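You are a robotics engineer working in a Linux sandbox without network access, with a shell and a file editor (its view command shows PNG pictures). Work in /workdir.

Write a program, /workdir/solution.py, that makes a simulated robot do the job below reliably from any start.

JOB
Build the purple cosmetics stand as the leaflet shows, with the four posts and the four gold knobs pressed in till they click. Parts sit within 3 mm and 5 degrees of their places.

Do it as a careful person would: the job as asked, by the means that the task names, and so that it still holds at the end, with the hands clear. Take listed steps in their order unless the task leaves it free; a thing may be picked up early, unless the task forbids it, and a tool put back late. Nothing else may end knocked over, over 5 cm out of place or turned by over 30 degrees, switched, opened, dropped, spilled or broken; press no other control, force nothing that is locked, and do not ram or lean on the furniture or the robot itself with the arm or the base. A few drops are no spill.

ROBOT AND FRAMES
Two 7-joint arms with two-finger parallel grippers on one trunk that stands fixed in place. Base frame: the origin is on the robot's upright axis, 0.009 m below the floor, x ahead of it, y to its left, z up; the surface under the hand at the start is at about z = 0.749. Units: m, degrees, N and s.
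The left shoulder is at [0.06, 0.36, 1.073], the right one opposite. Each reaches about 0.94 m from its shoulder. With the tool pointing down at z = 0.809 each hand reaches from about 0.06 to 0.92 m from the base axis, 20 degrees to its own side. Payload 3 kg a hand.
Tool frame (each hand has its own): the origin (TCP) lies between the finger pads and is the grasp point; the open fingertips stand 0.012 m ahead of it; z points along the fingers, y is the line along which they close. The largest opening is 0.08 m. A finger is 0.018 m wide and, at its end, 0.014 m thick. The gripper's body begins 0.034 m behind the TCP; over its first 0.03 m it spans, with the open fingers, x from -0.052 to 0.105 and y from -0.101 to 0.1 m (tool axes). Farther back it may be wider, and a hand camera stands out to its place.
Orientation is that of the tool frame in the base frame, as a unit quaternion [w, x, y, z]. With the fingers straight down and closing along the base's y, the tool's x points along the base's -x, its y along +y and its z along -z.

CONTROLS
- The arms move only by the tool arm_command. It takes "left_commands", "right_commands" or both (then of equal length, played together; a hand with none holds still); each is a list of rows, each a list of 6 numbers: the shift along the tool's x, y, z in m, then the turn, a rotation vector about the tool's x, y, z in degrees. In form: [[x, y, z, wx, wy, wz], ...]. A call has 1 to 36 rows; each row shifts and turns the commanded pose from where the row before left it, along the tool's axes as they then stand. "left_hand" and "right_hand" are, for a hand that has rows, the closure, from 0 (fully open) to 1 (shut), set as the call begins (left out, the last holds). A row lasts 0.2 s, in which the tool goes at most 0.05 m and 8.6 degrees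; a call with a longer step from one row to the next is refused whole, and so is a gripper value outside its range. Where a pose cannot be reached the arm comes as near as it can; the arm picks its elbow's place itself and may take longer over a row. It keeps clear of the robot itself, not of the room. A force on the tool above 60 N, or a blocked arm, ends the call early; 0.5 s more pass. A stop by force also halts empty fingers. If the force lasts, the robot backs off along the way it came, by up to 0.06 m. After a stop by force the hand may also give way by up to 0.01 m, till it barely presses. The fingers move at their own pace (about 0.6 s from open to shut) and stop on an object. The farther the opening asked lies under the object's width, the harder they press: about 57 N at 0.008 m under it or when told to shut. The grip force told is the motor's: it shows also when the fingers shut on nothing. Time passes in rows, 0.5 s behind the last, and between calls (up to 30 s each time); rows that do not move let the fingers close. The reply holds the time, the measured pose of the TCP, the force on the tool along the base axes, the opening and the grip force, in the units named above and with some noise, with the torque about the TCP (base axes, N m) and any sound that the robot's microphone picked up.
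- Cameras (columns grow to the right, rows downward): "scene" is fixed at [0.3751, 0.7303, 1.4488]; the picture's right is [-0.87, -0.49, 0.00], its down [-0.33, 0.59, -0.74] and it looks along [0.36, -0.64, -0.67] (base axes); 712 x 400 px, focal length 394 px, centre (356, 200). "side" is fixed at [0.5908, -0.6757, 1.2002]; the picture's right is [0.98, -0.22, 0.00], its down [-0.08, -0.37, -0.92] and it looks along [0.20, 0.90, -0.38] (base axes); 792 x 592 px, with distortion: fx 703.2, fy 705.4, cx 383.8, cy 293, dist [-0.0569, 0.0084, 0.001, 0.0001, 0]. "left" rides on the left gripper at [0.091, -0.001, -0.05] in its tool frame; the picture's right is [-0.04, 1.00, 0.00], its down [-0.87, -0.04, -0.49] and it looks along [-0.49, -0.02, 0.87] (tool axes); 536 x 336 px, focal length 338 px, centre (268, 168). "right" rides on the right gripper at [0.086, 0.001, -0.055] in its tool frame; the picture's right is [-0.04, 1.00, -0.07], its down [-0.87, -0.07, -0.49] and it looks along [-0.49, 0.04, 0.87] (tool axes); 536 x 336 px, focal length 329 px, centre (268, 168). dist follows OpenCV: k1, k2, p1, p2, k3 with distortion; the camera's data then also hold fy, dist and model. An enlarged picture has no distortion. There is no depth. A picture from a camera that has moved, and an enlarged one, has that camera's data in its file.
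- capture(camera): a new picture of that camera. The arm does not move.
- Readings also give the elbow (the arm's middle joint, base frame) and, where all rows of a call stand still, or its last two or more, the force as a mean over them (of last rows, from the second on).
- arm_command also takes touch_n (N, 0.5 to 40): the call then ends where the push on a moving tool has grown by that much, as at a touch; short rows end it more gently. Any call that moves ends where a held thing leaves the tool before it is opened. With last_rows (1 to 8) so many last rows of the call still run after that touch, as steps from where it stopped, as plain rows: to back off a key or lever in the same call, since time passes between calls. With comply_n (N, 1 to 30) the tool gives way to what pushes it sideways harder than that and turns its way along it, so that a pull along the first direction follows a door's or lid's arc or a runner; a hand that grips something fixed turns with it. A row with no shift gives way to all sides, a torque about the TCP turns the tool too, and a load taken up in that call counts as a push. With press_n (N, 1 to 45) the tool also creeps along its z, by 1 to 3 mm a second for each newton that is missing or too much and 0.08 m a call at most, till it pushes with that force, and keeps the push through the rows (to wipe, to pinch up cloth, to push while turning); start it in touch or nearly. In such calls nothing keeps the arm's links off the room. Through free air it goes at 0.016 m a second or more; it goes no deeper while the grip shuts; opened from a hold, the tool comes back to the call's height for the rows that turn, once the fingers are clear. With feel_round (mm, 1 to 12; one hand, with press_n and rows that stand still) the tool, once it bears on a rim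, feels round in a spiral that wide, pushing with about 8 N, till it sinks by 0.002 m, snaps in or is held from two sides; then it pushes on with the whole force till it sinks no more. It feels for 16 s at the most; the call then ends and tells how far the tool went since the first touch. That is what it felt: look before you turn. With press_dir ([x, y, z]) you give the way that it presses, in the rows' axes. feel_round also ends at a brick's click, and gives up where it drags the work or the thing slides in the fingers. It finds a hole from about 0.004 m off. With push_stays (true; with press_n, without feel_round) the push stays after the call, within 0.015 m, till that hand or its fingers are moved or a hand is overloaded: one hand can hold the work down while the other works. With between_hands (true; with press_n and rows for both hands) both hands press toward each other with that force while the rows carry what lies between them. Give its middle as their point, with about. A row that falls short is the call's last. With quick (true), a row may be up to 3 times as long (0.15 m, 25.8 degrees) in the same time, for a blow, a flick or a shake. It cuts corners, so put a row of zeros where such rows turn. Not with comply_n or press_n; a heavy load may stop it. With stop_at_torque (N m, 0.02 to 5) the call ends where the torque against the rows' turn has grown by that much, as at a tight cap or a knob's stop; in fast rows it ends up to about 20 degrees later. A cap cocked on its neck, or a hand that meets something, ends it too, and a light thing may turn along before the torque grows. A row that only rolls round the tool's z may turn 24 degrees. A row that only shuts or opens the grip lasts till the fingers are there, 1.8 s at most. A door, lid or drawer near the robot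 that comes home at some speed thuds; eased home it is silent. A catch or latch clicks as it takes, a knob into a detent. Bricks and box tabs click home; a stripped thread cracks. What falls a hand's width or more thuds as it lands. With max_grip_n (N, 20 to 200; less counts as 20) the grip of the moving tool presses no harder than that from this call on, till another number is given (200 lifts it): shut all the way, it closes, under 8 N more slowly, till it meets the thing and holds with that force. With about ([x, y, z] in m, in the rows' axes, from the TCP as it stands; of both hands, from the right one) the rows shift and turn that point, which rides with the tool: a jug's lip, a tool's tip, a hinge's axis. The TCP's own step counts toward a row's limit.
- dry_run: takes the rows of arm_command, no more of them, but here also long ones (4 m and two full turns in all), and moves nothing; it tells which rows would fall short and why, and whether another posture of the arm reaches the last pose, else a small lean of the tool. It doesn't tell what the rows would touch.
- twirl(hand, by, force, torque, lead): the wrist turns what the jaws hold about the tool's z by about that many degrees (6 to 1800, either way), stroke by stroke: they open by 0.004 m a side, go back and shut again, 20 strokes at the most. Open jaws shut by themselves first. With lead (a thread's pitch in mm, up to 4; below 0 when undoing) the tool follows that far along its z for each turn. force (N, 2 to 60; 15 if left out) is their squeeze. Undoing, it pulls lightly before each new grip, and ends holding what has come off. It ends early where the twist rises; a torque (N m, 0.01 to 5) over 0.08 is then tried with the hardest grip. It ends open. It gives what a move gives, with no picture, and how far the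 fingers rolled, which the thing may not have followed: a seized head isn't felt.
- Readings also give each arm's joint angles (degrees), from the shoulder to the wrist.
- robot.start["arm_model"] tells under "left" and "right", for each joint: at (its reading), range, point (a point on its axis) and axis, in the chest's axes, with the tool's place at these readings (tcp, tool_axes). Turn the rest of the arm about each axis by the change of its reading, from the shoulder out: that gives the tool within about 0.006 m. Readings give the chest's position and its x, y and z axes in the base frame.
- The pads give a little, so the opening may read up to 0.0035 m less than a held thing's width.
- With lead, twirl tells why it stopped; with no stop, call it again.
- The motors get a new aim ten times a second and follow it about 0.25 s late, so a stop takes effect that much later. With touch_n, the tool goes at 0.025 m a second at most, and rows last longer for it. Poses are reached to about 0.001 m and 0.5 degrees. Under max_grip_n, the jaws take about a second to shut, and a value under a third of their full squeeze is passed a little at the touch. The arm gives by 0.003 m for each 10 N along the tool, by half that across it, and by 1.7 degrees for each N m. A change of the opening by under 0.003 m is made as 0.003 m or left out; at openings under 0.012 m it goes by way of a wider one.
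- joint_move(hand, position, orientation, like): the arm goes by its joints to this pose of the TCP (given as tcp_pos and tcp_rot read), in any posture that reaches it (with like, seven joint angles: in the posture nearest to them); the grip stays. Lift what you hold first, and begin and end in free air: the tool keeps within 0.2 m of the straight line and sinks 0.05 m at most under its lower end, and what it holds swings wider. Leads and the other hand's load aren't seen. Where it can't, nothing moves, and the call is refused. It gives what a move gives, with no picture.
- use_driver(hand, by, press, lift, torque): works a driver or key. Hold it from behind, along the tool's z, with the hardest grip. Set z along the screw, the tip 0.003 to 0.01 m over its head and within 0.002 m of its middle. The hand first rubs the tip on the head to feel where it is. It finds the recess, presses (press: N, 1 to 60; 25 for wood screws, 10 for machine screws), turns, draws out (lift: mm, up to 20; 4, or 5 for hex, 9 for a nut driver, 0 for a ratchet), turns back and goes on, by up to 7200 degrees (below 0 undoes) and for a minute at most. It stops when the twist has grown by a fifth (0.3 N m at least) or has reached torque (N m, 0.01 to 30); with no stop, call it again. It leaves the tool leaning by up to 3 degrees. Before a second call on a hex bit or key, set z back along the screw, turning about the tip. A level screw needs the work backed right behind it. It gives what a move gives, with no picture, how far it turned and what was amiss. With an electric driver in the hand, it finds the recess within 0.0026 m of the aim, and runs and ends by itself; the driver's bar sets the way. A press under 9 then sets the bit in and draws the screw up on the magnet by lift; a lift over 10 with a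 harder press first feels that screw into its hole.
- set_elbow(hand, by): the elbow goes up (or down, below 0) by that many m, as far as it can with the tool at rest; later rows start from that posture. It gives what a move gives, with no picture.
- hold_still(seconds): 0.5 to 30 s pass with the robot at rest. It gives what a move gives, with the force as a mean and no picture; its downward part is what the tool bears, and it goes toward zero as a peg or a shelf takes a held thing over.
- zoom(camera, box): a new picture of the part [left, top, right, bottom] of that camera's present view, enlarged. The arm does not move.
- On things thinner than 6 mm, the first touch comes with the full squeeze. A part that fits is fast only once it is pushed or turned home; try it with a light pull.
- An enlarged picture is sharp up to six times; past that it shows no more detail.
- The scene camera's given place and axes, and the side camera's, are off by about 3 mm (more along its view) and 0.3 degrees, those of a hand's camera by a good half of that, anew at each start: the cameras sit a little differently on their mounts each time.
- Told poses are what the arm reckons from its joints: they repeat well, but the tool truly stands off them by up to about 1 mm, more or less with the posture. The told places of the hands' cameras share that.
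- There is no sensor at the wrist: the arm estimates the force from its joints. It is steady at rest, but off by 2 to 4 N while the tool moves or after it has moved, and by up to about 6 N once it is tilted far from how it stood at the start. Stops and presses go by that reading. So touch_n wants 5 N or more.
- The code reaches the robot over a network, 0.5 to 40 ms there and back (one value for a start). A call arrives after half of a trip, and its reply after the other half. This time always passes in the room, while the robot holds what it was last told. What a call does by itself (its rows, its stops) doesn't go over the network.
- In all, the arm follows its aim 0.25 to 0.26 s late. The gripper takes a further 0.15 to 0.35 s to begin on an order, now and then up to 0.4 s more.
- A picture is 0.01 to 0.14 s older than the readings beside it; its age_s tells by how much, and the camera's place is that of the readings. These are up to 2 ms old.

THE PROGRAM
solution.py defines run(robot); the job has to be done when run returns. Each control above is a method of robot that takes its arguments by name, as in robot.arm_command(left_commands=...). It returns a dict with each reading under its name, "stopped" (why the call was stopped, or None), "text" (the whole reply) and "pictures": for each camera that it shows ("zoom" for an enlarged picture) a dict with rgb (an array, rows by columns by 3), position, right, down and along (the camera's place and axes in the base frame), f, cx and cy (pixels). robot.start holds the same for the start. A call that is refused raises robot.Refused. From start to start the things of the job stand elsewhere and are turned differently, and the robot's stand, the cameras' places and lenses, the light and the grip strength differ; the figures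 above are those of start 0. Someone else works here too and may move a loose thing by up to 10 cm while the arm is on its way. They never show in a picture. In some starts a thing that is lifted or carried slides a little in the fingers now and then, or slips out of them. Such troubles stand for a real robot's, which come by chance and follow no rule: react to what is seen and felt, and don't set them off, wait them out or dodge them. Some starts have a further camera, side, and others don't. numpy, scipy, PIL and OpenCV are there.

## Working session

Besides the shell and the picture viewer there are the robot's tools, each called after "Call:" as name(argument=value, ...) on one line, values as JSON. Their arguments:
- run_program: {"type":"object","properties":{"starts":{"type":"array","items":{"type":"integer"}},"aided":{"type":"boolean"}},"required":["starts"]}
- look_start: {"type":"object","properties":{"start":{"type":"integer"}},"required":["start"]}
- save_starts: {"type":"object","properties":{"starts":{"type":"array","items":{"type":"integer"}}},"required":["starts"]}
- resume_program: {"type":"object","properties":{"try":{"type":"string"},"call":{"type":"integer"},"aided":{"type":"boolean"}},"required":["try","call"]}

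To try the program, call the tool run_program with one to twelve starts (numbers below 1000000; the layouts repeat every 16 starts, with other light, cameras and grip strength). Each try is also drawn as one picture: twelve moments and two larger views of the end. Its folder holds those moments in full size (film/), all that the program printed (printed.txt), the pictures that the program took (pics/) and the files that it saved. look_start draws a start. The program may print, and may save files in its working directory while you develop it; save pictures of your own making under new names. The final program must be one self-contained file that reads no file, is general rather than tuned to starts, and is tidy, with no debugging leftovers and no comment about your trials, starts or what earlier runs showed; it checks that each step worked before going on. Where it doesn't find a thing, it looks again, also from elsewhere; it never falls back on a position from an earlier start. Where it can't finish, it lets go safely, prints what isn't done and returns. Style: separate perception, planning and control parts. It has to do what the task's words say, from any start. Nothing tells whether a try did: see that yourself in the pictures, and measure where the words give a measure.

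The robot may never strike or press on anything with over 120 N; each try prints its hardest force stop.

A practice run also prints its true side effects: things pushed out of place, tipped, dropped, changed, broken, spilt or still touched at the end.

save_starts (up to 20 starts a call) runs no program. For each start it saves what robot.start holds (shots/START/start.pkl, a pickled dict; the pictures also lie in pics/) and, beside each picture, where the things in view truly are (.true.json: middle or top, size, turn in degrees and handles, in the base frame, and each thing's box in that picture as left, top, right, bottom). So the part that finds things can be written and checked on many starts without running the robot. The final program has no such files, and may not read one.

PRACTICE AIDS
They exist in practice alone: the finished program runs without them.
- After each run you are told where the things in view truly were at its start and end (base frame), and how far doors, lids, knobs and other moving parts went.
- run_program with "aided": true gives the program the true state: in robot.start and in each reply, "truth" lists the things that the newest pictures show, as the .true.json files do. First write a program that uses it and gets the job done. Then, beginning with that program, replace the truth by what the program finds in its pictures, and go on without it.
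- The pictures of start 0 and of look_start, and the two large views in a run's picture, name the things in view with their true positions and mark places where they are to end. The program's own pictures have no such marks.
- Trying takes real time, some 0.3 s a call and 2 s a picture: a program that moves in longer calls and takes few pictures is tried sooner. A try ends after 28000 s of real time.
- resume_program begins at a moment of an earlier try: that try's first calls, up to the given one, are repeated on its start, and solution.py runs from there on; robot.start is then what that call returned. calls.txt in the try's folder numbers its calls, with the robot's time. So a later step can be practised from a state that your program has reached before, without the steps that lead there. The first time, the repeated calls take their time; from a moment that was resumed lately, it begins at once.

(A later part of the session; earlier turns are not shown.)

```bash
cd /workdir && cat src/c_find.py src/d_motion.py
```

```text
# ======================================================================================================
# Perception: finding the things on the table
# ======================================================================================================

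PLAN_CELL = 4 * MM
PLAN = grid(np.arange(0.35, 1.15, PLAN_CELL), np.arange(-0.85, 0.85, PLAN_CELL), [0]).reshape(200, -1, 3)
TABLE_HEIGHTS = np.arange(0.68, 0.86, 0.01)


def votes(views, images, points):
    """The mean of the images at the points, over the views that show them; less where only one does."""
    total, count = 0, 0
    for view, image in zip(views, images):
        pixels = view.project(points)
        shown = view.frames(pixels) * sample(view.unscreened(), pixels)
        total, count = total + sample(image, pixels) * shown, count + shown
    return (total / np.maximum(count, 1.7)).astype(np.float32)


def spots(view, colour, width, near):
    """The likeness of a colour where it stands out in patches narrower than width, at about the distance of near."""
    pixels = int(width / view.pixel_size(near)) | 1
    image = view.likeness(colour)
    narrow = cv2.morphologyEx(image, cv2.MORPH_TOPHAT, np.ones((pixels, pixels), np.uint8))
    return np.clip(np.minimum(narrow, 1.5 * (image - cv2.GaussianBlur(image, (0, 0), pixels / 2))), 0, 1)


def peaks(score, count, apart, least):
    """The cells of the highest local maxima of a map over PLAN."""
    cells = np.argwhere((score == ndimage.maximum_filter(score, int(2 * apart / PLAN_CELL) | 1)) & (score > least))
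    return sorted(map(tuple, cells), key=lambda cell: -score[cell])[:count]


def rectangles(image, length, width, count):
    """(Score, pose at z = 0) where a rectangle of this size is brightest against its border in a map over PLAN."""
    steps = span(np.hypot(length, width) / 2 + 0.04, PLAN_CELL)
    yaws, scores = np.arange(0, 180, 3) * DEG, []
    for yaw in yaws:
        local = np.abs(apply(turn(Z, -yaw), grid(steps, steps, [0]))).reshape(len(steps), -1, 3)
        outside = np.maximum(local[..., 0] - length / 2, local[..., 1] - width / 2)
        inner, border = outside < 0, (outside >= 0) & (outside < 0.025)
        kernel = inner / inner.sum() - 0.6 * border / border.sum()
        scores.append(cv2.filter2D(image, -1, kernel.astype(np.float32), borderType=cv2.BORDER_CONSTANT))
    score, yaw = np.max(scores, 0), yaws[np.argmax(scores, 0)]
    return [(score[cell], shift(PLAN[cell]) @ turn(Z, yaw[cell])) for cell in peaks(score, count, 0.03, 0.15)]


def square(half, step):
    return grid(span(half, step), span(half, step), [0])


def cube(half, step):
    return grid(*[span(half, step)] * 3)


def best_match(guesses, views, offsets, step, others=(), count=1):
    """The few guesses that match best, each at its best offset."""
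    matches = sorted((search(guess, views, offsets, step, others) for guess in guesses), key=lambda m: -m[1])
    return [body for body, _ in matches[:count]]


def turned_about_centre(body, rotations):
    return [body.moved(about(body.centre, turn(rotation))) for rotation in rotations]


def distinct(fits, apart, least):
    """The good fits, best first, without those that repeat a better one."""
    kept = []
    for fit in sorted(fits, key=lambda f: -f.quality):
        if fit.quality > least and all(norm(fit.body.centre - k.body.centre) > apart for k in kept):
            kept.append(fit)
    return kept


def tones_at(views, points, others=()):
    """The median tones of the points in the views that show them."""
    seen = [sample(view.tones(), view.project(points[view.shows(points, others)])) for view in views]
    return np.median(np.concatenate(seen + [np.zeros((1, 3))]), 0)


def shelf_level(views):
    """The height of the shelves' feet: at about that height the views agree best on what is purple."""
    images = [view.likeness("purple") for view in views]
    return max(TABLE_HEIGHTS, key=lambda z: np.sum(votes(views, images, PLAN[::2, ::2] + z * Z) ** 3)) - 0.016


def find_shelves(views, levels, scale, count, others=()):
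    """Up to so many shelves, with their feet near these levels. Steep tilts are tried last."""
    images, guesses, fits = [view.likeness("purple") for view in views], [], []
    for level in levels:
        purple = votes(views, images, PLAN + (level + 0.016) * Z)
        guesses += [(score, Body(TOP, shift(level * Z) @ pose, scale))
                    for score, pose in rectangles(purple, 0.2 * scale, 0.125 * scale, 4)]
    guesses.sort(key=lambda guess: -guess[0])
    for tilt, (_, guess) in product((0, 21 * DEG), guesses[:5]):
        good = distinct(fits, 0.05, 0.5)
        if len(good) < count and all(norm(fit.body.centre - guess.centre) > 0.09 for fit in good):
            turns = grid(span(tilt, 7 * DEG), span(tilt, 7 * DEG), span(4 * DEG, 4 * DEG))
            body, = best_match(turned_about_centre(guess, turns), views, cube(0.018, 0.006), 0.006, others)
            fits.append(refine(body, views, freedom(scale=0.03), 0.009, others, mount_doubt=MOUNT_DOUBT))
    return [fit.body for fit in distinct(fits, 0.05, 0.4)[:count]]


def name_shelves(shelves, views):
    """Two shelves as (bottom, top): the darker is the bottom one."""
    floor = grid(span(0.07, 0.01), span(0.03, 0.01), [0.02])
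    dark, light = sorted(shelves, key=lambda shelf: tones_at(views, shelf.at(floor))[2])
    return replace(dark, shape=BOTTOM), replace(light, shape=TOP)


def colour_cast(views, points, others):
    """The hue that the camera of these views gives to the board, from points that mostly lie on it."""
    return tuple((views[0].cast + tones_at(views, points, others)[:2]).tolist())


def find_board(views, level, scale, others):
    """The board with its top near this level; its y axis points away from the robot."""
    wood = votes(views, [view.likeness("wood") + 0.5 * view.likeness("purple") for view in views], PLAN + level * Z)
    half_length, half_width, thickness = BOARD.boxes[0, :, 1] * scale
    fits = []
    for _, pose in rectangles(wood, 2 * half_length, 2 * half_width, 2):
        guess = Body(BOARD, shift((level - thickness) * Z) @ pose @ turn(Z, np.pi * (pose[0, 1] < 0)), scale)
        yaws = turned_about_centre(guess, span(3 * DEG, 1.5 * DEG)[:, None] * Z)
        body, = best_match(yaws, views, square(0.042, 0.006), 0.006, others)
        free = freedom(height=MM, tilt=1e-6, scale=0.005)
        fits.append(refine(body, views, free, 0.009, others, mount_doubt=MOUNT_DOUBT))
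    return next((fit.body for fit in distinct(fits, 1.0, 0.3)), None)


def inset(board, points):
    """How far inside the board's edges points lie."""
    return (BOARD.boxes[0, :2, 1] - np.abs(board.local(points)[..., :2])).min(-1) * board.scale


def top_of(board):
    return board.at(2 * BOARD.middle)[2]


def ground(board, points):
    """The height of the board or the table under the points."""
    return np.where(inset(board, points) > 0, top_of(board), origin(board.pose)[2])


def near_board(board, points):
    """Whether a part may be at these points: around the board, but not where the leaflet stands behind it."""
    along, across, _ = np.moveaxis(board.local(points), -1, 0)
    return (inset(board, points) > -0.25) & ((across < 0.2) | (np.abs(along) > 0.22))


def standing_posts(views, board, others):
    """The posts that stand upright on the board or the table, clearest first."""
    images = [spots(view, "white", 0.06, board.centre) for view in views]
    feet = PLAN + ground(board, PLAN)[..., None] * Z
    score = np.mean([votes(views, images, feet + z * Z) for z in np.arange(0.015, 0.14, 0.015)], 0)
    fits = []
    for cell in peaks(score * near_board(board, feet), 16, 0.012, 0.2):
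        post, _ = search(Body(POST, shift(feet[cell]), board.scale), views, square(0.009, 0.003), 0.003, others)
        fits.append(refine(post, views, freedom(height=0.5 * MM, tilt=0.5 * DEG), 0.003, others))
    return [squared(fit.body, board) for fit in distinct(apart_from(fits, others), 0.016, 0.43)]


def fallen_posts(views, board, others):
    """What may be posts that lie or lean, likeliest first: straight runs of white in the space over the table."""
    images = [spots(view, "white", 0.06, board.centre) for view in views]
    near = PLAN[near_board(board, PLAN)]
    space = (near[:, None] + np.arange(0.008, 0.08, 0.005)[:, None] * Z + origin(board.pose) * Z).reshape(-1, 3)
    score = votes(views, images, space)
    cloud = space[np.argsort(-score)[:min(4000, np.sum(score > 0.4))]]
    for body in others:
        cloud = cloud[body.distance(cloud) > (0.006 if body.shape is POST else 0)]
    length, fits, random = 2 * POST.middle[2] * board.scale, [], np.random.default_rng(0)
    while len(cloud) > 10 and len(fits) < 10:
        a, b = random.choice(cloud, (2, 20000))
        apt = (norm(b - a) > 0.04) & (norm(b - a) < length)
        if not apt.any():
            break
        axes = unit(b - a)[apt]
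        centres = (a + b)[apt] / 2 + axes * random.uniform(-0.02, 0.02, (apt.sum(), 1))
        runs = centres[:, None] + axes[:, None] * np.linspace(-length / 2, length / 2, 15)[:, None]
        rests = np.abs(runs[..., 2].min(1) - top_of(board) - 0.003) < 0.016
        best = np.argmax(votes(views, images, runs).mean(1) + 0.1 * rests)
        for axis in (axes[best], -axes[best]):
            guess = Body(POST, shift(centres[best] - axis * length / 2) @ turn(swing(Z, axis)), board.scale)
            offsets = grid(span(0.004, 0.004), span(0.004, 0.004), span(0.036, 0.003)) @ guess.pose[:3, :3].T
            fits.append(refine(search(guess, views, offsets, 0.004, others)[0], views, freedom(), 0.006, others))
        cloud = cloud[segment_distance(runs[best, :1], runs[best, -1:], cloud)[0] > 0.018]
    fits = [fit for fit in apart_from(fits, others) if has_colour(fit.body, views, others)]
    return [squared(fit.body, board) for fit in distinct(fits, 0.016, 0.38)]


def likely_knobs(views, board, others):
    """What may be loose knobs, on the table or in a shelf, likeliest first. How they lie is only a guess from afar."""
    images, fits = [spots(view, "gold", 0.04, board.centre) for view in views], []
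    raised = [body for body in others if body.shape is TOP and body.centre[2] > top_of(board) + 0.05]
    floors = [(top_of(board), near_board(board, PLAN)),
              *[(origin(shelf.pose)[2] + 0.008, norm((PLAN - shelf.centre)[..., :2]) < 0.1) for shelf in raised]]
    for level, area in floors:
        points = PLAN + (level + 0.007) * Z
        score = cv2.GaussianBlur(votes(views, images, points), (0, 0), 1.2) * area
        for cell in peaks(score, 16, 0.012, 0.15):
            guess = Body(KNOB, shift(points[cell] - KNOB.middle), board.scale)
            body, _ = search(guess, views, cube(0.012, 0.003), 0.003, others)
            fits.append(refine(body, views, freedom(tilt=0.5 * DEG), 0.003, others))
    return [squared(fit.body, board) for fit in distinct(apart_from(fits, others), 0.016, 0.25)]


def apart_from(fits, others):
    return [fit for fit in fits if all(body.distance(fit.body.centre) > 0.002 for body in others)]


def same_part(guess, known):
    """The one of the known parts that is at the place of the guess, or None."""
    return next((part for part in known if part.shape is guess.shape and norm(part.centre - guess.centre) < 0.008), None)


def squared(part, board):
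    """A round part with its y axis level; if it nearly stands on the board or the table, then exactly so."""
    foot = origin(part.pose)
    floor = ground(board, foot + square(0.005, 0.005))
    gap = min(foot[2] - floor, key=abs)
    if part.tilt < (8 if part.shape is KNOB else 2) * DEG and abs(gap) < 0.0025:
        return replace(part, pose=shift(foot - gap * Z))
    return replace(part, pose=shift(foot) @ turn(Z, bearing(part.axis)) @ turn(Y, part.tilt))


def rests(part, board, others):
    """Whether a part bears on something, and neither floats nor sinks in."""
    points = part.at(part.shape.surface(2.5 * MM))
    gap = min(np.min(points[:, 2] - ground(board, points)), *[body.distance(points).min() for body in others])
    return abs(gap) < 0.003


def track(body, views, others, free, reach=0.012):
    """Fits a body again that may have been pushed a little along the table."""
    body, _ = search(body, views, square(reach, 0.002), 0.002, others)
    return refine(body, views, free, 0.003, others)


def fit_in_hand(part, tool, views, others):
    """Fits a held part, which may have slid or turned between the pads, in views whose cameras are set right."""
    slides = grid(span(0.014, 0.002), [0], span(0.026 if part.shape is POST else 0.014, 0.002)) @ tool[:3, :3].T
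    if part.shape is POST:
        slides = apply(turn(swing(-tool[:3, 2], part.axis)), slides) - 0.012 * part.axis
    free = freedom(tilt=(1.5 if part.shape is KNOB else 5) * DEG)
    fits = []
    for turns in ([0.0], span(36 * DEG, (6 if part.shape is KNOB else 2) * DEG)):
        guesses = [part.moved(about(origin(tool), turn(tool[:3, 1], angle))) for angle in turns]
        fits += [refine(body, views, free, 0.003, others, doubt=POSTURE_DOUBT / 4)
                 for body in best_match(guesses, views, slides, 0.002, others, count=2)]
        if fits[0].quality > 0.6:
            break
    return max(fits, key=lambda fit: fit.quality + 0.05 * (fit is fits[0]))


def fit_closely(part, views, board, others):
    """Fits a loose post or knob in close views, whichever way round it lies."""
    if part.shape is KNOB:
        images = [cv2.GaussianBlur(spots(view, "gold", 0.04, part.centre), (0, 0), 0.006 / view.pixel_size(part.centre))
                  for view in views]
        places = part.centre + cube(0.02, 0.002)
        centres = places[votes(views, images, places).argmax()], search(part, views, cube(0.009, 0.003), 0.003)[0].centre
        attitudes = [(0, 0), (180, 0), *product((50, 90, 116, 151), range(0, 360, 24))]
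        guesses = [replace(part, pose=shift(centre) @ turn(Z, yaw * DEG) @ turn(Y, tilt * DEG) @ shift(-KNOB.middle))
                   for tilt, yaw in attitudes for centre in centres]
        matches = [match for group, count in ((guesses[:2], 1), (guesses[2:4], 1), (guesses[4:], 8))
                   for match in best_match(group, views, cube(0.006, 0.002), 0.002, others, count)]
    else:
        part, _ = search(part, views, cube(0.009, 0.003), 0.003, others)
        matches = [search(body, views, span(0.02, 0.002)[:, None] * part.axis, 0.002, others)[0]
                   for body in turned_about_centre(part, np.outer([0, np.pi], part.pose[:3, 1]))]
    return max((refine(body, views, freedom(), 0.003, others) for body in matches),
               key=lambda fit: fit.quality + 0.15 * rests(fit.body, board, others))


def seen_in_depth(points, views, others):
    """Whether two of the views show a good share of the points from well apart."""
    rays = [unit(view.eye - points.mean(0)) for view in views if view.shows(points, others).mean() > 0.25]
    return any(norm(a - b) > 0.45 for a, b in product(rays, rays))


def has_colour(body, views, others):
    inner = body.centre + 0.6 * (body.skin - body.centre)
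    values = [sample(view.likeness(body.shape.colour), view.project(inner[view.shows(inner, others)])) for view in views]
    return np.median(np.concatenate(values + [[0]])) > 0.3


def levelled(shelf, board):
    """A shelf that nearly lies flat on the board, exactly so."""
    if shelf.tilt > 1.5 * DEG or abs(origin(shelf.pose)[2] - top_of(board)) > 0.004:
        return shelf
    return replace(shelf, pose=shift([*origin(shelf.pose)[:2], top_of(board)]) @ turn(Z, bearing(shelf.pose[:3, 0])))


def find_stand(views, last, held):
    """The scene with only the shelves and what sits on its seats; None without the bottom shelf.

    Of the last scene it keeps the board and which parts are home. held: the shapes in the hands.
    """
    board, level = last.board, top_of(last.board)
    storey = SEATS[TOP_SEAT][1] * board.scale
    wanted = [shape for shape in (BOTTOM, TOP) if shape not in held]
    shelves = find_shelves(views, [level + storey[2]], board.scale, 1) if len(last.home) >= TOP_SEAT else []
    if shelves and TOP in wanted and shelves[0].tilt < 8 * DEG:
        under = levelled(replace(shelves[0], pose=shift([*shelves[0].centre[:2], level])
                                 @ turn(Z, bearing(shelves[0].pose[:3, 0]))), board)
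        named = {BOTTOM: under, TOP: shelves[0]}
    else:
        shelves += find_shelves(views, [level], board.scale, len(wanted) - len(shelves))
        named = dict(zip(wanted, name_shelves(shelves, views) if len(shelves) == 2 else shelves))
    if BOTTOM in wanted and BOTTOM not in named:
        return None
    for shape, shelf in named.items():
        others = [other for other in named.values() if other is not shelf]
        named[shape] = levelled(refine(Body(shape, shelf.pose, board.scale), views, freedom(), 0.005, others).body, board)
    scene = Scene(board, named.get(BOTTOM), [named[TOP]] if TOP in named else [], set(last.home), set(last.home))
    if scene.bottom and last.bottom and scene.bottom.pose[:3, 0] @ last.bottom.pose[:3, 0] < 0:
        scene.bottom = replace(scene.bottom, pose=scene.bottom.pose @ turn(Z, np.pi))
    for seat in scene.due() if scene.bottom else ():
        if is_taken(scene, seat, views):
            scene.seated.add(seat)
    if TOP_SEAT in scene.seated:
        scene.loose = []
    return scene


def is_taken(scene, seat, views):
    """Whether a part sits on the seat, pressed in or not."""
    if seat == TOP_SEAT:
        return any(norm(shelf.centre - scene.seat(seat).centre) < 0.003 for shelf in scene.loose)
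    others = scene.bodies()
    part, _ = search(scene.seat(seat), views, np.arange(0, 0.014, 0.002)[:, None] * Z, 0.002, others)
    fit = refine(part, views, freedom(level=MM, tilt=2 * DEG), 0.003, others)
    return fit.quality > 0.4 and has_colour(fit.body, views, others)


# ======================================================================================================
# Planning: reach, clearance and paths
# ======================================================================================================

DOWN = np.diag([-1.0, 1, -1, 1])        # fingers straight down, closing along y
ELBOW_UP = np.array([0, 20, 0, 100, 0, 60, 0]) * DEG
# Joint angles within which the arm is neither stretched out nor near a singular posture.
EASY_RANGE = np.array([(-90, 90), (-60, 90), (-90, 90), (42, 160), (-110, 110), (14, 160), (-360, 360)]) * DEG
TRAVEL_MARGIN = 0.024       # beside and under a travelling hand
SLIDE_MARGIN = {POST: 0.032, KNOB: 0.008, BOTTOM: 0.02, TOP: 0.02}      # more under a load, which may slide down
ARM_MARGIN = 0.02           # between the two arms


def tool_pose(way):
    """The pose for way = (x, y, z, lean as a rotation vector, yaw)."""
    return shift(way[..., :3]) @ turn(way[..., 3:6]) @ turn(Z, way[..., 6]) @ DOWN


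def lean_of(pose):
    return np.arccos(np.clip(-pose[..., 2, 2], -1, 1))


class Kinematics:
    """One arm, with its elbow up."""

    def __init__(self, model, chest, tool):
        self.points = apply(chest, model["point"])
        self.axes = unit(np.array(model["axis"]) @ chest[:3, :3].T)
        self.readings, self.limits, self.tool = np.radians(model["at"]), np.radians(model["range"]), tool
        self.wrist_sense = -np.sign(self.axes[6] @ tool[:3, 2])
        self.shoulder = self.points[0]
        self.parking = shift(self.shoulder + (0.42, 0.08 * np.sign(self.shoulder[1]), 0.05)) @ DOWN

    def easy_yaw(self, position):
        """The yaw at which the last joint is in the middle of its range."""
        return bearing(position - self.shoulder) + self.wrist_sense * self.limits[6].mean()

    def way(self, pose):
        """The inverse of tool_pose, with the yaw that the wrist can take."""
        lean = swing(-Z, pose[..., :3, 2])
        easy = self.easy_yaw(origin(pose))
        yaw = easy + wrap(bearing(-(turn(-lean) @ pose)[..., :3, 0]) - easy)
        return np.concatenate([origin(pose), lean, yaw[..., None]], -1)

    def forward(self, joints):
        """For rows of joint angles: the tool's poses, and the joints' points and axes."""
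        motion, points, axes = np.tile(np.eye(4), (len(joints), 1, 1)), [], []
        for point, axis, angle in zip(self.points, self.axes, (joints - self.readings).T):
            points.append(motion[:, :3, :3] @ point + origin(motion))
            axes.append(motion[:, :3, :3] @ axis)
            motion = motion @ about(point, turn(axis, angle))
        return motion @ self.tool, np.stack(points, 1), np.stack(axes, 1)

    def solve(self, poses):
        """Joint angles for the poses, the joints' points, and whether the poses are met."""
        azimuth = bearing(origin(poses) - self.shoulder)
        joints = np.tile(ELBOW_UP, (len(poses), 1))
        joints[:, 0] = azimuth * np.sign(self.axes[0, 2])
        joints[:, 6] = (self.way(poses)[:, 6] - azimuth) * self.wrist_sense
        for _ in range(12):
            tool, points, axes = self.forward(joints)
            error = np.hstack([origin(poses) - origin(tool), 0.3 * rotvec(poses @ inverse(tool))])
            rates = np.concatenate([np.cross(axes, origin(tool)[:, None] - points), 0.3 * axes], -1)
            rates[:, 2] = 0
            step = rates @ np.linalg.solve(np.swapaxes(rates, 1, 2) @ rates + 1e-4 * np.eye(6), error[..., None])
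            joints += step[..., 0] / np.maximum(1, np.abs(step).max(1) / 0.5)
        return joints, points, norm(error) < MM

    def strain(self, poses, spare=0.0):
        """How awkward each pose is: 0 where it is easy, inf where no joint angle would be left to spare."""
        joints, _, met = self.solve(poses)
        low, high = np.clip(EASY_RANGE, self.limits[:, :1] + 12 * DEG, self.limits[:, 1:] - 12 * DEG).T
        room = np.minimum(joints - low, high - joints).min(1)
        return np.where(met & (room > spare), ramp(room, 30 * DEG, 0) ** 2, np.inf)

    def envelope(self, poses):
        """Per pose, the space of the forearm and the hand, and that which they need to rise to parking height.

        It is given as upright capsules: (x, y, z) of the lower end, radius, length.
        """
        points = self.solve(poses)[1]
        on_hand = np.array([(0, 0, -260, 60), (0, 0, -205, 70), (0, 0, -140, 60), (0, 70, -80, 62), (0, -70, -80, 62),
                            (0, 0, -80, 62), (0, 0, -20, 50), (95, 0, -62, 40)]) * MM
        centres = np.hstack([np.linspace(points[:, 3], points[:, 4], 7, axis=1), apply(poses, on_hand[:, :3])])
        radii = np.concatenate([np.full(7, 0.09), on_hand[:, 3]])
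        lengths = np.maximum(0, origin(self.parking - poses)[:, 2:])
        return np.dstack([centres, *np.broadcast_arrays(radii, lengths)])


def gap_between(envelopes, other):
    """For each envelope, its least distance from the other one."""
    apart = envelopes[..., None, :3] - other[:, :3]
    apart[..., 2] -= np.clip(apart[..., 2], -envelopes[..., None, 4], other[:, 4])
    return (norm(apart) - envelopes[..., None, 3] - other[:, 3]).min((-1, -2))


class Terrain:
    """The height of all that is on the table, as a map. What is clear of it can also rise straight up."""
    CELL, CORNER, CELLS = 2 * MM, np.array([0.1, -1.0]), (600, 1000)

    def __init__(self, height):
        self.height = np.broadcast_to(height, self.CELLS).astype(np.float32)
        self.widened = {}

    @classmethod
    def places(cls):
        return (grid(*map(range, cls.CELLS), [0]) * cls.CELL + (*cls.CORNER, 0)).reshape(*cls.CELLS, 3)

    def cells(self, points):
        return tuple(np.clip(np.rint((points[..., k] - self.CORNER[k]) / self.CELL).astype(int), 0, self.CELLS[k] - 1)
                     for k in (0, 1))

    def with_bodies(self, bodies):
        terrain = Terrain(self.height)
        for body in bodies:
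            points = body.at(body.shape.surface(1.3 * MM))
            np.maximum.at(terrain.height, self.cells(points), points[:, 2].astype(np.float32))
        return terrain

    def headroom(self, points, margin):
        """How high each set of points is over the highest thing within a margin around it."""
        if margin not in self.widened:
            steps = span(margin + self.CELL / 2, self.CELL)
            disc = np.hypot(*np.meshgrid(steps, steps)) <= margin + self.CELL / 2
            self.widened[margin] = cv2.dilate(self.height, disc.astype(np.uint8))
        return (points[..., 2] - self.widened[margin][self.cells(points)]).min(-1)


def terrain_of(scene, *without):
    """The scene as a terrain. The leaflet's place behind the board, and the next table, are kept free."""
    places = Terrain.places()
    along, across, _ = np.moveaxis(scene.board.local(places) * scene.board.scale, -1, 0)
    behind = across - BOARD.boxes[0, 1, 1] * scene.board.scale
    leaflet = np.clip(2 * behind, 0, 0.275) * (np.abs(along) < 0.28)
    height = ground(scene.board, places) + np.maximum(leaflet, 0.275 * (np.abs(along) > 0.54))
    return Terrain(height).with_bodies(scene.bodies(*without))


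def tool_cloud(opening, load=None):
    """Points of the hand, the wrist and the load, in the tool frame."""
    return np.concatenate([hand(np.eye(4), opening).skin, WRIST_SWEEP.surface(0.014), *([load.skin] if load else [])])


def lift_needed(poses, opening, load, terrain, margin=TRAVEL_MARGIN):
    """How far over each pose the tool has to be to travel, with this margin to the sides."""
    headroom = terrain.headroom(apply(poses, tool_cloud(opening, load)), margin)
    return np.maximum(0, TRAVEL_MARGIN + (SLIDE_MARGIN[load.shape] if load else 0) - headroom)


def route(arm, goal, terrain, other_arm):
    """Ways (see tool_pose) from straight over the tool to straight over the goal, or None if there are none."""
    kinematics, start = arm.kinematics, arm.pose
    first, last = kinematics.way(start), kinematics.way(goal)
    length = norm((last - first)[:3]) + 0.13 * norm((last - first)[3:])
    share = np.linspace(0, 1, 4 + int(length / 0.01))[:, None]
    if gap_between(kinematics.envelope(goal[None]), other_arm)[0] < ARM_MARGIN:
        return None
    for margin in (TRAVEL_MARGIN, 0.008):
        options = []
        for bend in square(0.14, 0.07) * min(1, length / 0.3):
            ways = first + share * (last - first)
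            ways[:, :3] += 4 * share * (1 - share) * bend
            needed = ways[:, 2] + lift_needed(tool_pose(ways), arm.opening, arm.load, terrain, margin)
            hill = np.minimum(np.maximum.accumulate(needed), np.maximum.accumulate(needed[::-1])[::-1])
            ways[:, 2] = ndimage.uniform_filter1d(ndimage.maximum_filter1d(hill, 5), 5, mode="nearest")
            options.append((ways[:, 2].max() + 0.4 * norm(bend), ways))
        for _, ways in sorted(options, key=lambda option: option[0]):
            poses = tool_pose(ways)
            if np.isfinite(kinematics.strain(poses, spare=-9 * DEG)).all():
                gaps = gap_between(kinematics.envelope(np.concatenate([[start], poses])), other_arm)
                if np.all(gaps > np.minimum(np.maximum.accumulate(gaps), ARM_MARGIN) - 0.005):
                    return ways
    return None
```

```bash
cd /workdir && cat src/e_plan.py src/f_control.py
```

```text
# ======================================================================================================
# Planning: viewpoints, grasps and places
# ======================================================================================================

def thinned(points, count):
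    return points[np.random.default_rng(0).permutation(len(points))[:count]]


def widened(points):
    return (thinned(points, 300)[:, None] + grid(*[[-0.014, 0.014]] * 3)).reshape(-1, 3)


def viewpoints(arm, aims, distances, subjects, earlier, terrain, other_arm):
    """Tool poses, best first, from which the camera sees most of the subjects, and not as the earlier views did.

    subjects: pairs of points and of the bodies that may hide them.
    """
    poses = [arm.pose]
    for azimuth, slope in product(np.arange(0, 360, 20) * DEG, np.array([34, 48, 62]) * DEG):
        camera = turn(Z, azimuth) @ turn(Y, slope - np.pi / 2) @ DOWN @ turn(Z, np.pi / 2)
        past_fingers = turn(X, -7 * DEG) @ inverse(arm.mount)
        poses += [shift(aim) @ camera @ shift(-distance * Z) @ past_fingers for aim in aims for distance in distances]
    poses = np.array(poses)
    travel = np.abs(arm.kinematics.way(poses) - arm.kinematics.way(arm.pose)) @ np.repeat([0.15, 0.02], [3, 4])
    cost = 0.2 * arm.kinematics.strain(poses) + travel + 0.05
    cost[gap_between(arm.kinematics.envelope(poses), other_arm) < 2 * ARM_MARGIN] = np.inf
    cost[0], options = 0, []
    seen_before = [[(unit(view.eye - points), view.shows(points, hiding)) for view in earlier]
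                   for points, hiding in subjects]
    for k in np.flatnonzero(np.isfinite(cost)):
        if k and lift_needed(shift(-0.01 * Z) @ poses[k], arm.opening, arm.load, terrain) > 0:
            continue
        sight, gains = arm.sight(poses[k]), []
        for (points, hiding), before in zip(subjects, seen_before):
            worth = sight.shows(points, hiding) * ramp(norm(points - sight.eye), 2.2 * max(distances), min(distances))
            for ray, shown in before:
                worth = worth * np.where(shown, 0.1 + 0.7 * ramp(norm(unit(sight.eye - points) - ray), 0, 0.9), 1)
            gains.append(worth.mean())
        options.append((cost[k] - np.mean(np.log(np.add(gains, 0.005))), k))
    return [poses[k] for _, k in sorted(options)]


@dataclass
class Hold:
    """A way to hold a part: the tool's pose in the part's frame, up to a turn about the part's axis."""
    pose: np.ndarray
    width: float
    opening: float
    cost: float


def side_holds(scale, width, first, last, heights, cost):
    """(Pose, width, cost) of the grips on a round stretch of a part, given in mm, that have enough of it in the pads."""
    axis = np.arange(first + 0.25, last, 0.5)[:, None] * Z * MM * scale
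    half_width, _, _, back, tip = np.array(FINGER[0]) * MM
    for height, pitch, off in product(heights, range(-165, 181, 15), (0, 3, 6, 8.5)):
        pose = shift(np.array([off * np.sign(pitch), 0, height]) * MM) @ turn(Y, pitch * DEG) @ DOWN
        x, _, z = apply(inverse(pose), axis).T
        length = 0.5 * np.sum((np.abs(x) < half_width) & (z > back) & (z < tip))
        if length > 6 and (pitch or not off):
            slant = 0.3 * min(abs(pitch) / 45, 1.2) ** 2
            yield pose, width * MM * scale, cost + slant + 0.06 * off + 0.1 * max(0, 11 - length)


@lru_cache(maxsize=None)
def holds(shape, scale):
    """All holds, plainest first. A shelf is held by its divider; a lying knob can also be held by its ends."""
    if shape is POST:
        grips = [*side_holds(scale, 11, 106, 146, [106 * scale + 16, 106 * scale + 19], 0),
                 *side_holds(scale, 18, 16, 106, [66 * scale], 0.6)]
    elif shape is KNOB:
        grips = [*side_holds(scale, 22, 0, 16, [16, 18, 13, 10, 7, 3], 0),
                 *[(shift(KNOB.middle * scale) @ turn(X, side) @ shift(-off * MM * Z), 0.024 * scale, 0.9 + 0.06 * off)
                   for side in (np.pi / 2, -np.pi / 2) for off in (3.5, 7)]]
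    else:
        grips = [(turn(Z, np.pi / 2) @ shift(0.023 * Z) @ turn(Y, pitch * DEG) @ DOWN, 0.004 * scale, abs(pitch) / 200)
                 for pitch in range(-45, 46, 15)]
    result = [Hold(pose, width, width + 2 * gap * MM, cost + 0.1 * (8 - gap))
              for (pose, width, cost), gap in product(grips, (8, 3.5))]
    return sorted((hold for hold in result if hand(hold.pose, hold.opening).distance(shape.skin * scale).min() > MM),
                  key=lambda hold: hold.cost)


def same_poses(shape, poses):
    """The poses with all the turns about the shape's axis that leave it alike."""
    turns = turn(Z, np.arange(0, 360, 15 if shape.round else 180) * DEG)
    return (np.reshape(poses, (-1, 1, 4, 4)) @ turns).reshape(-1, 4, 4)


def pose_costs(kinematics, poses, opening, terrain, load=None):
    """For each tool pose, how steep, cramped and far it is; inf where the hand can't be there and rise from there."""
    cost = np.where(lean_of(poses) < 63 * DEG, 0.3 * (lean_of(poses) / (45 * DEG)) ** 2, np.inf)
    whole = tool_cloud(opening)
    for cloud, margin, penalty in ((fingers(np.eye(4), opening).skin, 2, np.inf), (whole, 2, np.inf),
                                   (whole, 4, 1.0), (whole, 8, 0.4), (whole, 14, 0.15)):
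        able = np.flatnonzero(np.isfinite(cost))
        cost[able[terrain.headroom(apply(poses[able], cloud), margin * MM) < 1.5 * MM]] += penalty
    able = np.isfinite(cost)
    if able.any():
        poses = poses[able]
        lift = lift_needed(poses, opening, load, terrain)
        risen = kinematics.strain(shift((lift[:, None] + 0.01) * Z) @ poses, spare=-7 * DEG)
        twist = kinematics.way(poses)[:, 6] - kinematics.easy_yaw(origin(poses))
        cost[able] += kinematics.strain(poses) + 0.2 * risen + 0.04 * twist ** 2
    return cost


def as_held(part, hold):
    return replace(part, pose=inverse(hold.pose))


def placings(arm, load, opening, goals, terrain):
    """For each goal, the least cost of having the load (a body in the tool frame) there, and the tool's pose then."""
    poses = same_poses(load.shape, [goal.pose for goal in goals]) @ inverse(load.pose)
    costs = pose_costs(arm.kinematics, poses, opening, terrain, load).reshape(len(goals), -1)
    best = poses.reshape(len(goals), -1, 4, 4)[range(len(goals)), costs.argmin(1)]
    return costs.min(1) + [goal.cost for goal in goals], best


def best_placing(arm, load, opening, goals, terrain):
    """(Cost, tool pose, goal) for the best of the goals."""
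    costs, poses = placings(arm, load, opening, goals, terrain)
    return costs.min(), poses[costs.argmin()], goals[costs.argmin()]


@dataclass
class Goal:
    """A pose for a part: on a seat of the stand, or else set down."""
    pose: np.ndarray
    cost: float = 0.0
    seat: int = None


@dataclass
class Transfer:
    """How a part is to be taken so that it can get to its goal."""
    cost: float
    arm: object
    part: Body
    hold: Hold
    grasp: np.ndarray
    goal: Goal


def plan_transfer(arms, scene, part, goals, limit=np.inf):
    """The best transfer of the part to one of the goals that costs less than the limit, or None."""
    terrain, best = terrain_of(scene, part), None
    for hold, arm in product(holds(part.shape, part.scale) if goals else (), arms):
        if hold.cost < limit and norm(part.centre - arm.kinematics.shoulder) < 1.02:
            cost, grasp, _ = best_placing(arm, as_held(part, hold), hold.opening, [Goal(part.pose)], terrain)
            if hold.cost + cost < limit:
                more, _, goal = best_placing(arm, as_held(part, hold), hold.opening, goals, terrain)
                if hold.cost + cost + more < limit:
                    best = Transfer(hold.cost + cost + more, arm, part, hold, grasp, goal)
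                    limit = best.cost - 0.1
    return best


def seat_goals(scene):
    return [Goal(scene.seat(n).pose, seat=n) for n in scene.due() if n not in scene.seated]


def free_places(arms, scene, part, terrain):
    """A few roomy places on the board for the part, as near to it and to both arms as may be."""
    level, places = top_of(scene.board), Terrain.places()
    low, tall = [ndimage.distance_transform_edt(free) * Terrain.CELL
                 for free in (np.abs(terrain.height - level) < 2 * MM, terrain.height < level + 0.05)]
    radius = norm(part.shape.skin[:, :2]).max() * part.scale
    reach = np.max([norm((places - arm.kinematics.shoulder)[..., :2]) for arm in arms], 0)
    cost = ramp(low - radius, 0.05, 0) + ramp(tall - radius, 0.12, 0) + 3 * np.maximum(reach - 0.72, 0)
    cost += 2.5 * norm((places - part.centre)[..., :2])
    cost[low < 0.6 * radius + 0.01] = np.inf
    chosen = []
    while len(chosen) < 6 and np.isfinite(cost.min()):
        cell = np.unravel_index(cost.argmin(), cost.shape)
        chosen.append((cost[cell], places[cell] + level * Z))
        cost[norm(places - places[cell]) < 0.06] = np.inf
    return chosen


RESTING_TILTS = {POST: (0, 90), KNOB: (0, 90), BOTTOM: (0,), TOP: (0,)}


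def resting_goals(arms, scene, part, keep_free=()):
    """Free poses for the part to rest in: best upright, else lying."""
    terrain, goals = terrain_of(scene, part).with_bodies(keep_free), []
    for (cost, place), tilt in product(free_places(arms, scene, part, terrain), RESTING_TILTS[part.shape]):
        for yaw in [0] if part.shape.round and not tilt else range(0, 360, 30):
            lying = replace(part, pose=turn(Z, yaw * DEG) @ turn(Y, tilt * DEG))
            lowest = lying.at(part.shape.surface(1.3 * MM))[:, 2].min()
            lying = lying.moved(shift(place - lying.centre * (1, 1, 0) - lowest * Z))
            if terrain.headroom(lying.skin, 0.008) > -MM:
                goals.append(Goal(lying.pose, cost + tilt / 90))
    return goals


def plan_relay(arms, scene, part, goals):
    """A transfer that sets the part down where it can go on to the goals from, or at least lies more upright."""
    terrain, stops = terrain_of(scene, part), resting_goals(arms, scene, part)
    onward = [8 if replace(part, pose=stop.pose).tilt < part.tilt - 15 * DEG else np.inf for stop in stops]
    for hold, arm in product(holds(part.shape, part.scale) if stops else (), arms):
        load = as_held(part, hold)
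        cost = hold.cost + best_placing(arm, load, hold.opening, goals, terrain)[0]
        if cost < 3:
            onward = np.minimum(onward, cost + placings(arm, load, hold.opening, stops, terrain)[0])
    stops = [Goal(stop.pose, stop.cost + more) for stop, more in zip(stops, onward) if np.isfinite(more)]
    return plan_transfer(arms, scene, part, stops)


def building_sites(arms, scene):
    """Poses for the bottom shelf, best first: wholly on the board, clear of the loose parts, in reach, and near."""
    bottom, board = scene.bottom, scene.board
    moves = grid(span(0.2, 0.01), span(0.2, 0.01), span(np.pi / 2, 10 * DEG))
    feet = (origin(bottom.pose) + moves) * (1, 1, 0) + top_of(board) * Z
    poses = shift(feet) @ turn(Z, bearing(bottom.pose[:3, 0]) + moves[:, 2])
    sockets = apply(poses, np.column_stack([CORNERS, np.zeros(4)]) * MM * bottom.scale)
    stays = ~moves.any(1) & (bottom.tilt < 1.5 * DEG)
    fits = inset(board, sockets).min(1) > np.where(stays, 0.01, 0.018)
    moves, poses, sockets, stays = moves[fits], poses[fits], sockets[fits], stays[fits]
    cost = np.where(stays, 0, 1.5 + 2 * norm(moves[:, :2]) + 0.15 * np.abs(moves[:, 2]))
    cost += ramp(board.local(sockets)[..., 1].max(1), 0.11, 0.15)
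    for body in scene.bodies(bottom):
        outside = np.abs(apply(inverse(poses), thinned(body.skin, 300))[..., :2]) - BOTTOM.skin.max(0)[:2] * bottom.scale
        gap = norm(np.maximum(outside, 0)).min(1)
        if body.shape is KNOB:
            cost += 0.5 * ramp(gap, 0.06, 0.035)
        else:
            cost[~stays & (gap < (0.025 if body.shape is POST else 0.01))] = np.inf
            cost += 0.2 * ramp(gap, 0.05, 0.01)
        if body.shape is not RINGS:
            ends = origin(poses)[:, None] if body.shape is TOP else sockets
            far = [[ramp(norm((points - arm.kinematics.shoulder)[..., :2]), 0.74, 1.0) ** 2
                    for points in (ends, body.centre)] for arm in arms]
            cost += 3 * np.min([there.mean(1) + here for there, here in far], 0)
    return [Goal(poses[k], cost[k]) for k in np.argsort(cost)[:400] if np.isfinite(cost[k])]


def knobs_in_the_way(arms, scene, site):
    """The loose knobs that lie on the site, or could not well be taken once the stand is built there."""
    built = replace(scene, bottom=replace(scene.bottom, pose=site), seated=set(range(TOP_SEAT + 1)),
                    loose=[body for body in scene.loose if body.shape is KNOB])
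    gaps = [(knob, built.bottom.distance(knob.centre)) for knob in built.loose]
    return [knob for knob, gap in gaps if gap < 0.02 or (gap < 0.07 and not plan_transfer(
        arms, built, knob, [Goal(built.seat(n).pose) for n in range(TOP_SEAT + 1, len(SEATS))], limit=2.5))]


def fingertip_pose(arms, scene, seat):
    """(Arm, tool pose) with the shut fingers' tip on top of the seat's part, or None."""
    top = scene.seat(seat).at(2 * SEATS[seat][0].middle)
    half_width, tip = FINGER[0][0] * MM, FINGER[0][4] * MM
    poses = np.array([shift(top) @ turn(Z, yaw * DEG) @ turn(Y, pitch * DEG) @ DOWN
                      @ shift([half_width * np.sign(pitch), 0, -tip])
                      for yaw in range(0, 360, 15) for pitch in (0, -15, 15, -30, 30)])
    costs = np.array([pose_costs(arm.kinematics, poses, 0, terrain_of(scene, seat)) + lean_of(poses) for arm in arms])
    which, k = np.unravel_index(costs.argmin(), costs.shape)
    return (arms[which], poses[k]) if np.isfinite(costs.min()) else None


# ======================================================================================================
# Control
# ======================================================================================================

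FULL_OPENING = 0.08
STILL = [0.0] * 6
TOUCH_N = 9


class Setback(Exception):
    """A step did not go as planned."""


class Link:
    """Calls the robot, and keeps its newest readings and the count of the clicks heard."""

    def __init__(self, robot):
        self.robot, self.readings, self.clicks = robot, dict(robot.start), 0

    def call(self, name, **arguments):
        try:
            reply = getattr(self.robot, name)(**arguments)
        except self.robot.Refused as refusal:
            raise Setback(f"{name} was refused: {refusal}") from None
        self.readings.update(reply)
        self.clicks += any(word in str(reply.get("heard")) for word in ("snap", "click"))
        return reply


def camera_pose(picture):
    pose = shift(picture["position"])
    pose[:3, :3] = Rotation.from_matrix(np.transpose([picture[k] for k in ("right", "down", "along")])).as_matrix()
    return pose


class Arm:
    """One arm with its gripper and its camera."""

    def __init__(self, link, side):
        self.link, self.side = link, side
        chest = shift(link.readings["chest position"])
        chest[:3, :3] = np.transpose(link.readings["chest axes"])
        self.kinematics = Kinematics(link.readings["arm_model"][side], chest, self.pose)
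        self.mount_error, self.cast = np.eye(4), View.cast
        self.lens = self.view_from(link.call("capture", camera=side)["pictures"][side])
        self.told_mount = inverse(self.pose) @ self.lens.pose
        self.load = None        # the body held, in the tool frame

    def reading(self, name):
        return np.array(self.link.readings[f"{self.side}_{name}"])

    @property
    def pose(self):
        pose = shift(self.reading("tcp_pos"))
        pose[:3, :3] = Rotation.from_quat(np.roll(self.reading("tcp_rot"), -1)).as_matrix()
        return pose

    @property
    def opening(self):
        return float(self.reading("gripper_width"))

    @property
    def mount(self):
        return self.told_mount @ self.mount_error

    @property
    def envelope(self):
        return self.kinematics.envelope(self.pose[None])[0]

    # -- pictures

    def view_from(self, picture):
        return View(self.side, picture["rgb"], camera_pose(picture) @ self.mount_error, picture["f"],
                    np.array([picture["cx"], picture["cy"]]) - 0.5, cast=self.cast)

    def sight(self, pose):
        """What the camera would cover with the tool at this pose."""
        return replace(self.lens, pose=pose @ self.mount, screens=[fingers(pose, self.opening)])

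    def picture(self, focus=None):
        """A new view: all that the camera covers, or enlarged to the focus points."""
        sight = self.sight(self.pose)
        if focus is None:
            picture = self.link.call("capture", camera=self.side)["pictures"][self.side]
        else:
            size = np.array(sight.rgb.shape[1::-1])
            pixels = np.clip(sight.project(focus), 0, size)
            half = size / 2 * np.clip(np.max(np.ptp(pixels, axis=0) / size), 1 / 6, 1)
            middle = np.clip((pixels.min(0) + pixels.max(0)) / 2, half, size - half)
            box = np.rint([middle - half, middle + half]).astype(int).ravel().tolist()
            picture = self.link.call("zoom", camera=self.side, box=box)["pictures"]["zoom"]
        return replace(self.view_from(picture), screens=sight.screens)

    # -- moves

    def command(self, rows, **options):
        """Plays rows. Returns why they were stopped, or None."""
        rows = np.asarray(rows, float).tolist()
        stopped = self.link.call("arm_command", **{f"{self.side}_commands": rows}, **options)["stopped"]
        if self.load and ("left the tool" in str(stopped) or self.opening < 1.5 * MM):
            name, self.load = self.load.shape.name, None
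            raise Setback(f"the {name} slipped out of the {self.side} hand")
        return stopped

    def play(self, poses, still=0, **options):
        """Goes through the poses, one to a row. Returns why it stopped short, or None."""
        steps = inverse(np.concatenate([[self.pose], poses[:-1]])) @ poses
        rows = np.hstack([origin(steps), np.degrees(rotvec(steps))]).tolist() + [STILL] * still
        for first in range(0, len(rows), 36):
            stopped = self.command(rows[first:first + 36], **options)
            if stopped:
                return stopped
        return None

    def follow(self, *legs, pace=0.03, **options):
        """Goes along legs of ways (see tool_pose), easing into and out of each. pace: metres to a row."""
        ways = []
        for leg in map(np.array, legs):
            steps = np.diff(leg, axis=0)
            rows = np.cumsum([0, *np.maximum(norm(steps[:, :3]) / pace,
                                             (norm(steps[:, 3:6]) + np.abs(steps[:, 6])) / (5.5 * DEG))])
            share = np.linspace(0, 1, int(rows[-1]) + 3)[1:]
            done = rows[-1] * share ** 2 * (3 - 2 * share)
            ways.append(np.column_stack([np.interp(done, rows, column) for column in leg.T]))
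        return self.play(tool_pose(np.concatenate(ways)), **options)

    def glide(self, goal, **options):
        return self.follow(self.kinematics.way(np.array([self.pose, goal])), **options)

    def off(self, goal):
        """How far the tool, and a point a hand's width from it, are from a pose."""
        error = inverse(self.pose) @ goal
        return norm(origin(error)) + 0.1 * norm(rotvec(error))

    def settle(self, goal, within=0.7 * MM):
        for _ in range(3):
            if within < self.off(goal) < 0.012:
                self.play(goal[None], still=1)
        if self.off(goal) > max(4 * MM, within):
            raise Setback(f"the {self.side} hand did not get where it was sent")

    def raise_elbow(self):
        """The elbow wanders sideways over many moves; this brings it back up."""
        highest = self.kinematics.solve(self.pose[None])[1][0, 3]
        if norm(highest - self.reading("elbow")) > 0.04:
            self.link.call("set_elbow", hand=self.side, by=0.1)

    def open_to(self, opening):
        self.load = None
        self.command([STILL], **{f"{self.side}_hand": float(np.clip(1 - opening / FULL_OPENING, 0, 1))})

    def grip(self):
        """Shuts gently, then firmly."""
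        for force in (20, 200):
            self.command([STILL], max_grip_n=force, **{f"{self.side}_hand": 1.0})

    def force(self):
        """The mean force on the tool at rest."""
        self.command([STILL] * 2)
        return self.reading("mean force")

    # -- moves into touch

    def height_over(self, pose):
        return origin(self.pose)[2] - origin(pose)[2]

    def lower(self, goal):
        """Goes straight down to the goal, or till something is touched. Returns the height that is left."""
        self.settle(shift(self.height_over(goal) * Z) @ goal)
        if self.height_over(goal) > 0.07 and not self.glide(shift(0.045 * Z) @ goal, pace=0.01, touch_n=TOUCH_N):
            self.settle(shift(0.045 * Z) @ goal)
        self.glide(goal, pace=0.003, touch_n=TOUCH_N)
        return self.height_over(goal)

    def feel_for_hole(self):
        down = (self.pose[:3, :3].T @ -Z).tolist()
        self.command([STILL] * 3, press_n=10, press_dir=down, feel_round=5)

    def press(self, unloaded, limit, floor):
        """Pushes straight down, ever harder, till a click, the force limit or the floor height; then lets up.

        The arm gives under the load, so each step also takes back how far the tool has strayed.
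        """
        start, clicks = self.pose, self.link.clicks
        commanded, push = start, 0
        for _ in range(30):
            if self.link.clicks > clicks or push > limit or origin(self.pose)[2] < floor:
                break
            aim = shift((self.height_over(start) - (0.003 if push < limit - 8 else 0.002)) * Z) @ start
            commanded = commanded @ inverse(self.pose) @ aim
            if self.play(aim[None], still=2):
                commanded = self.pose
                break
            push = (self.reading("mean force") - unloaded)[2]
        self.glide(self.pose @ inverse(commanded) @ self.pose, pace=0.01)
        return self.link.clicks > clicks
```

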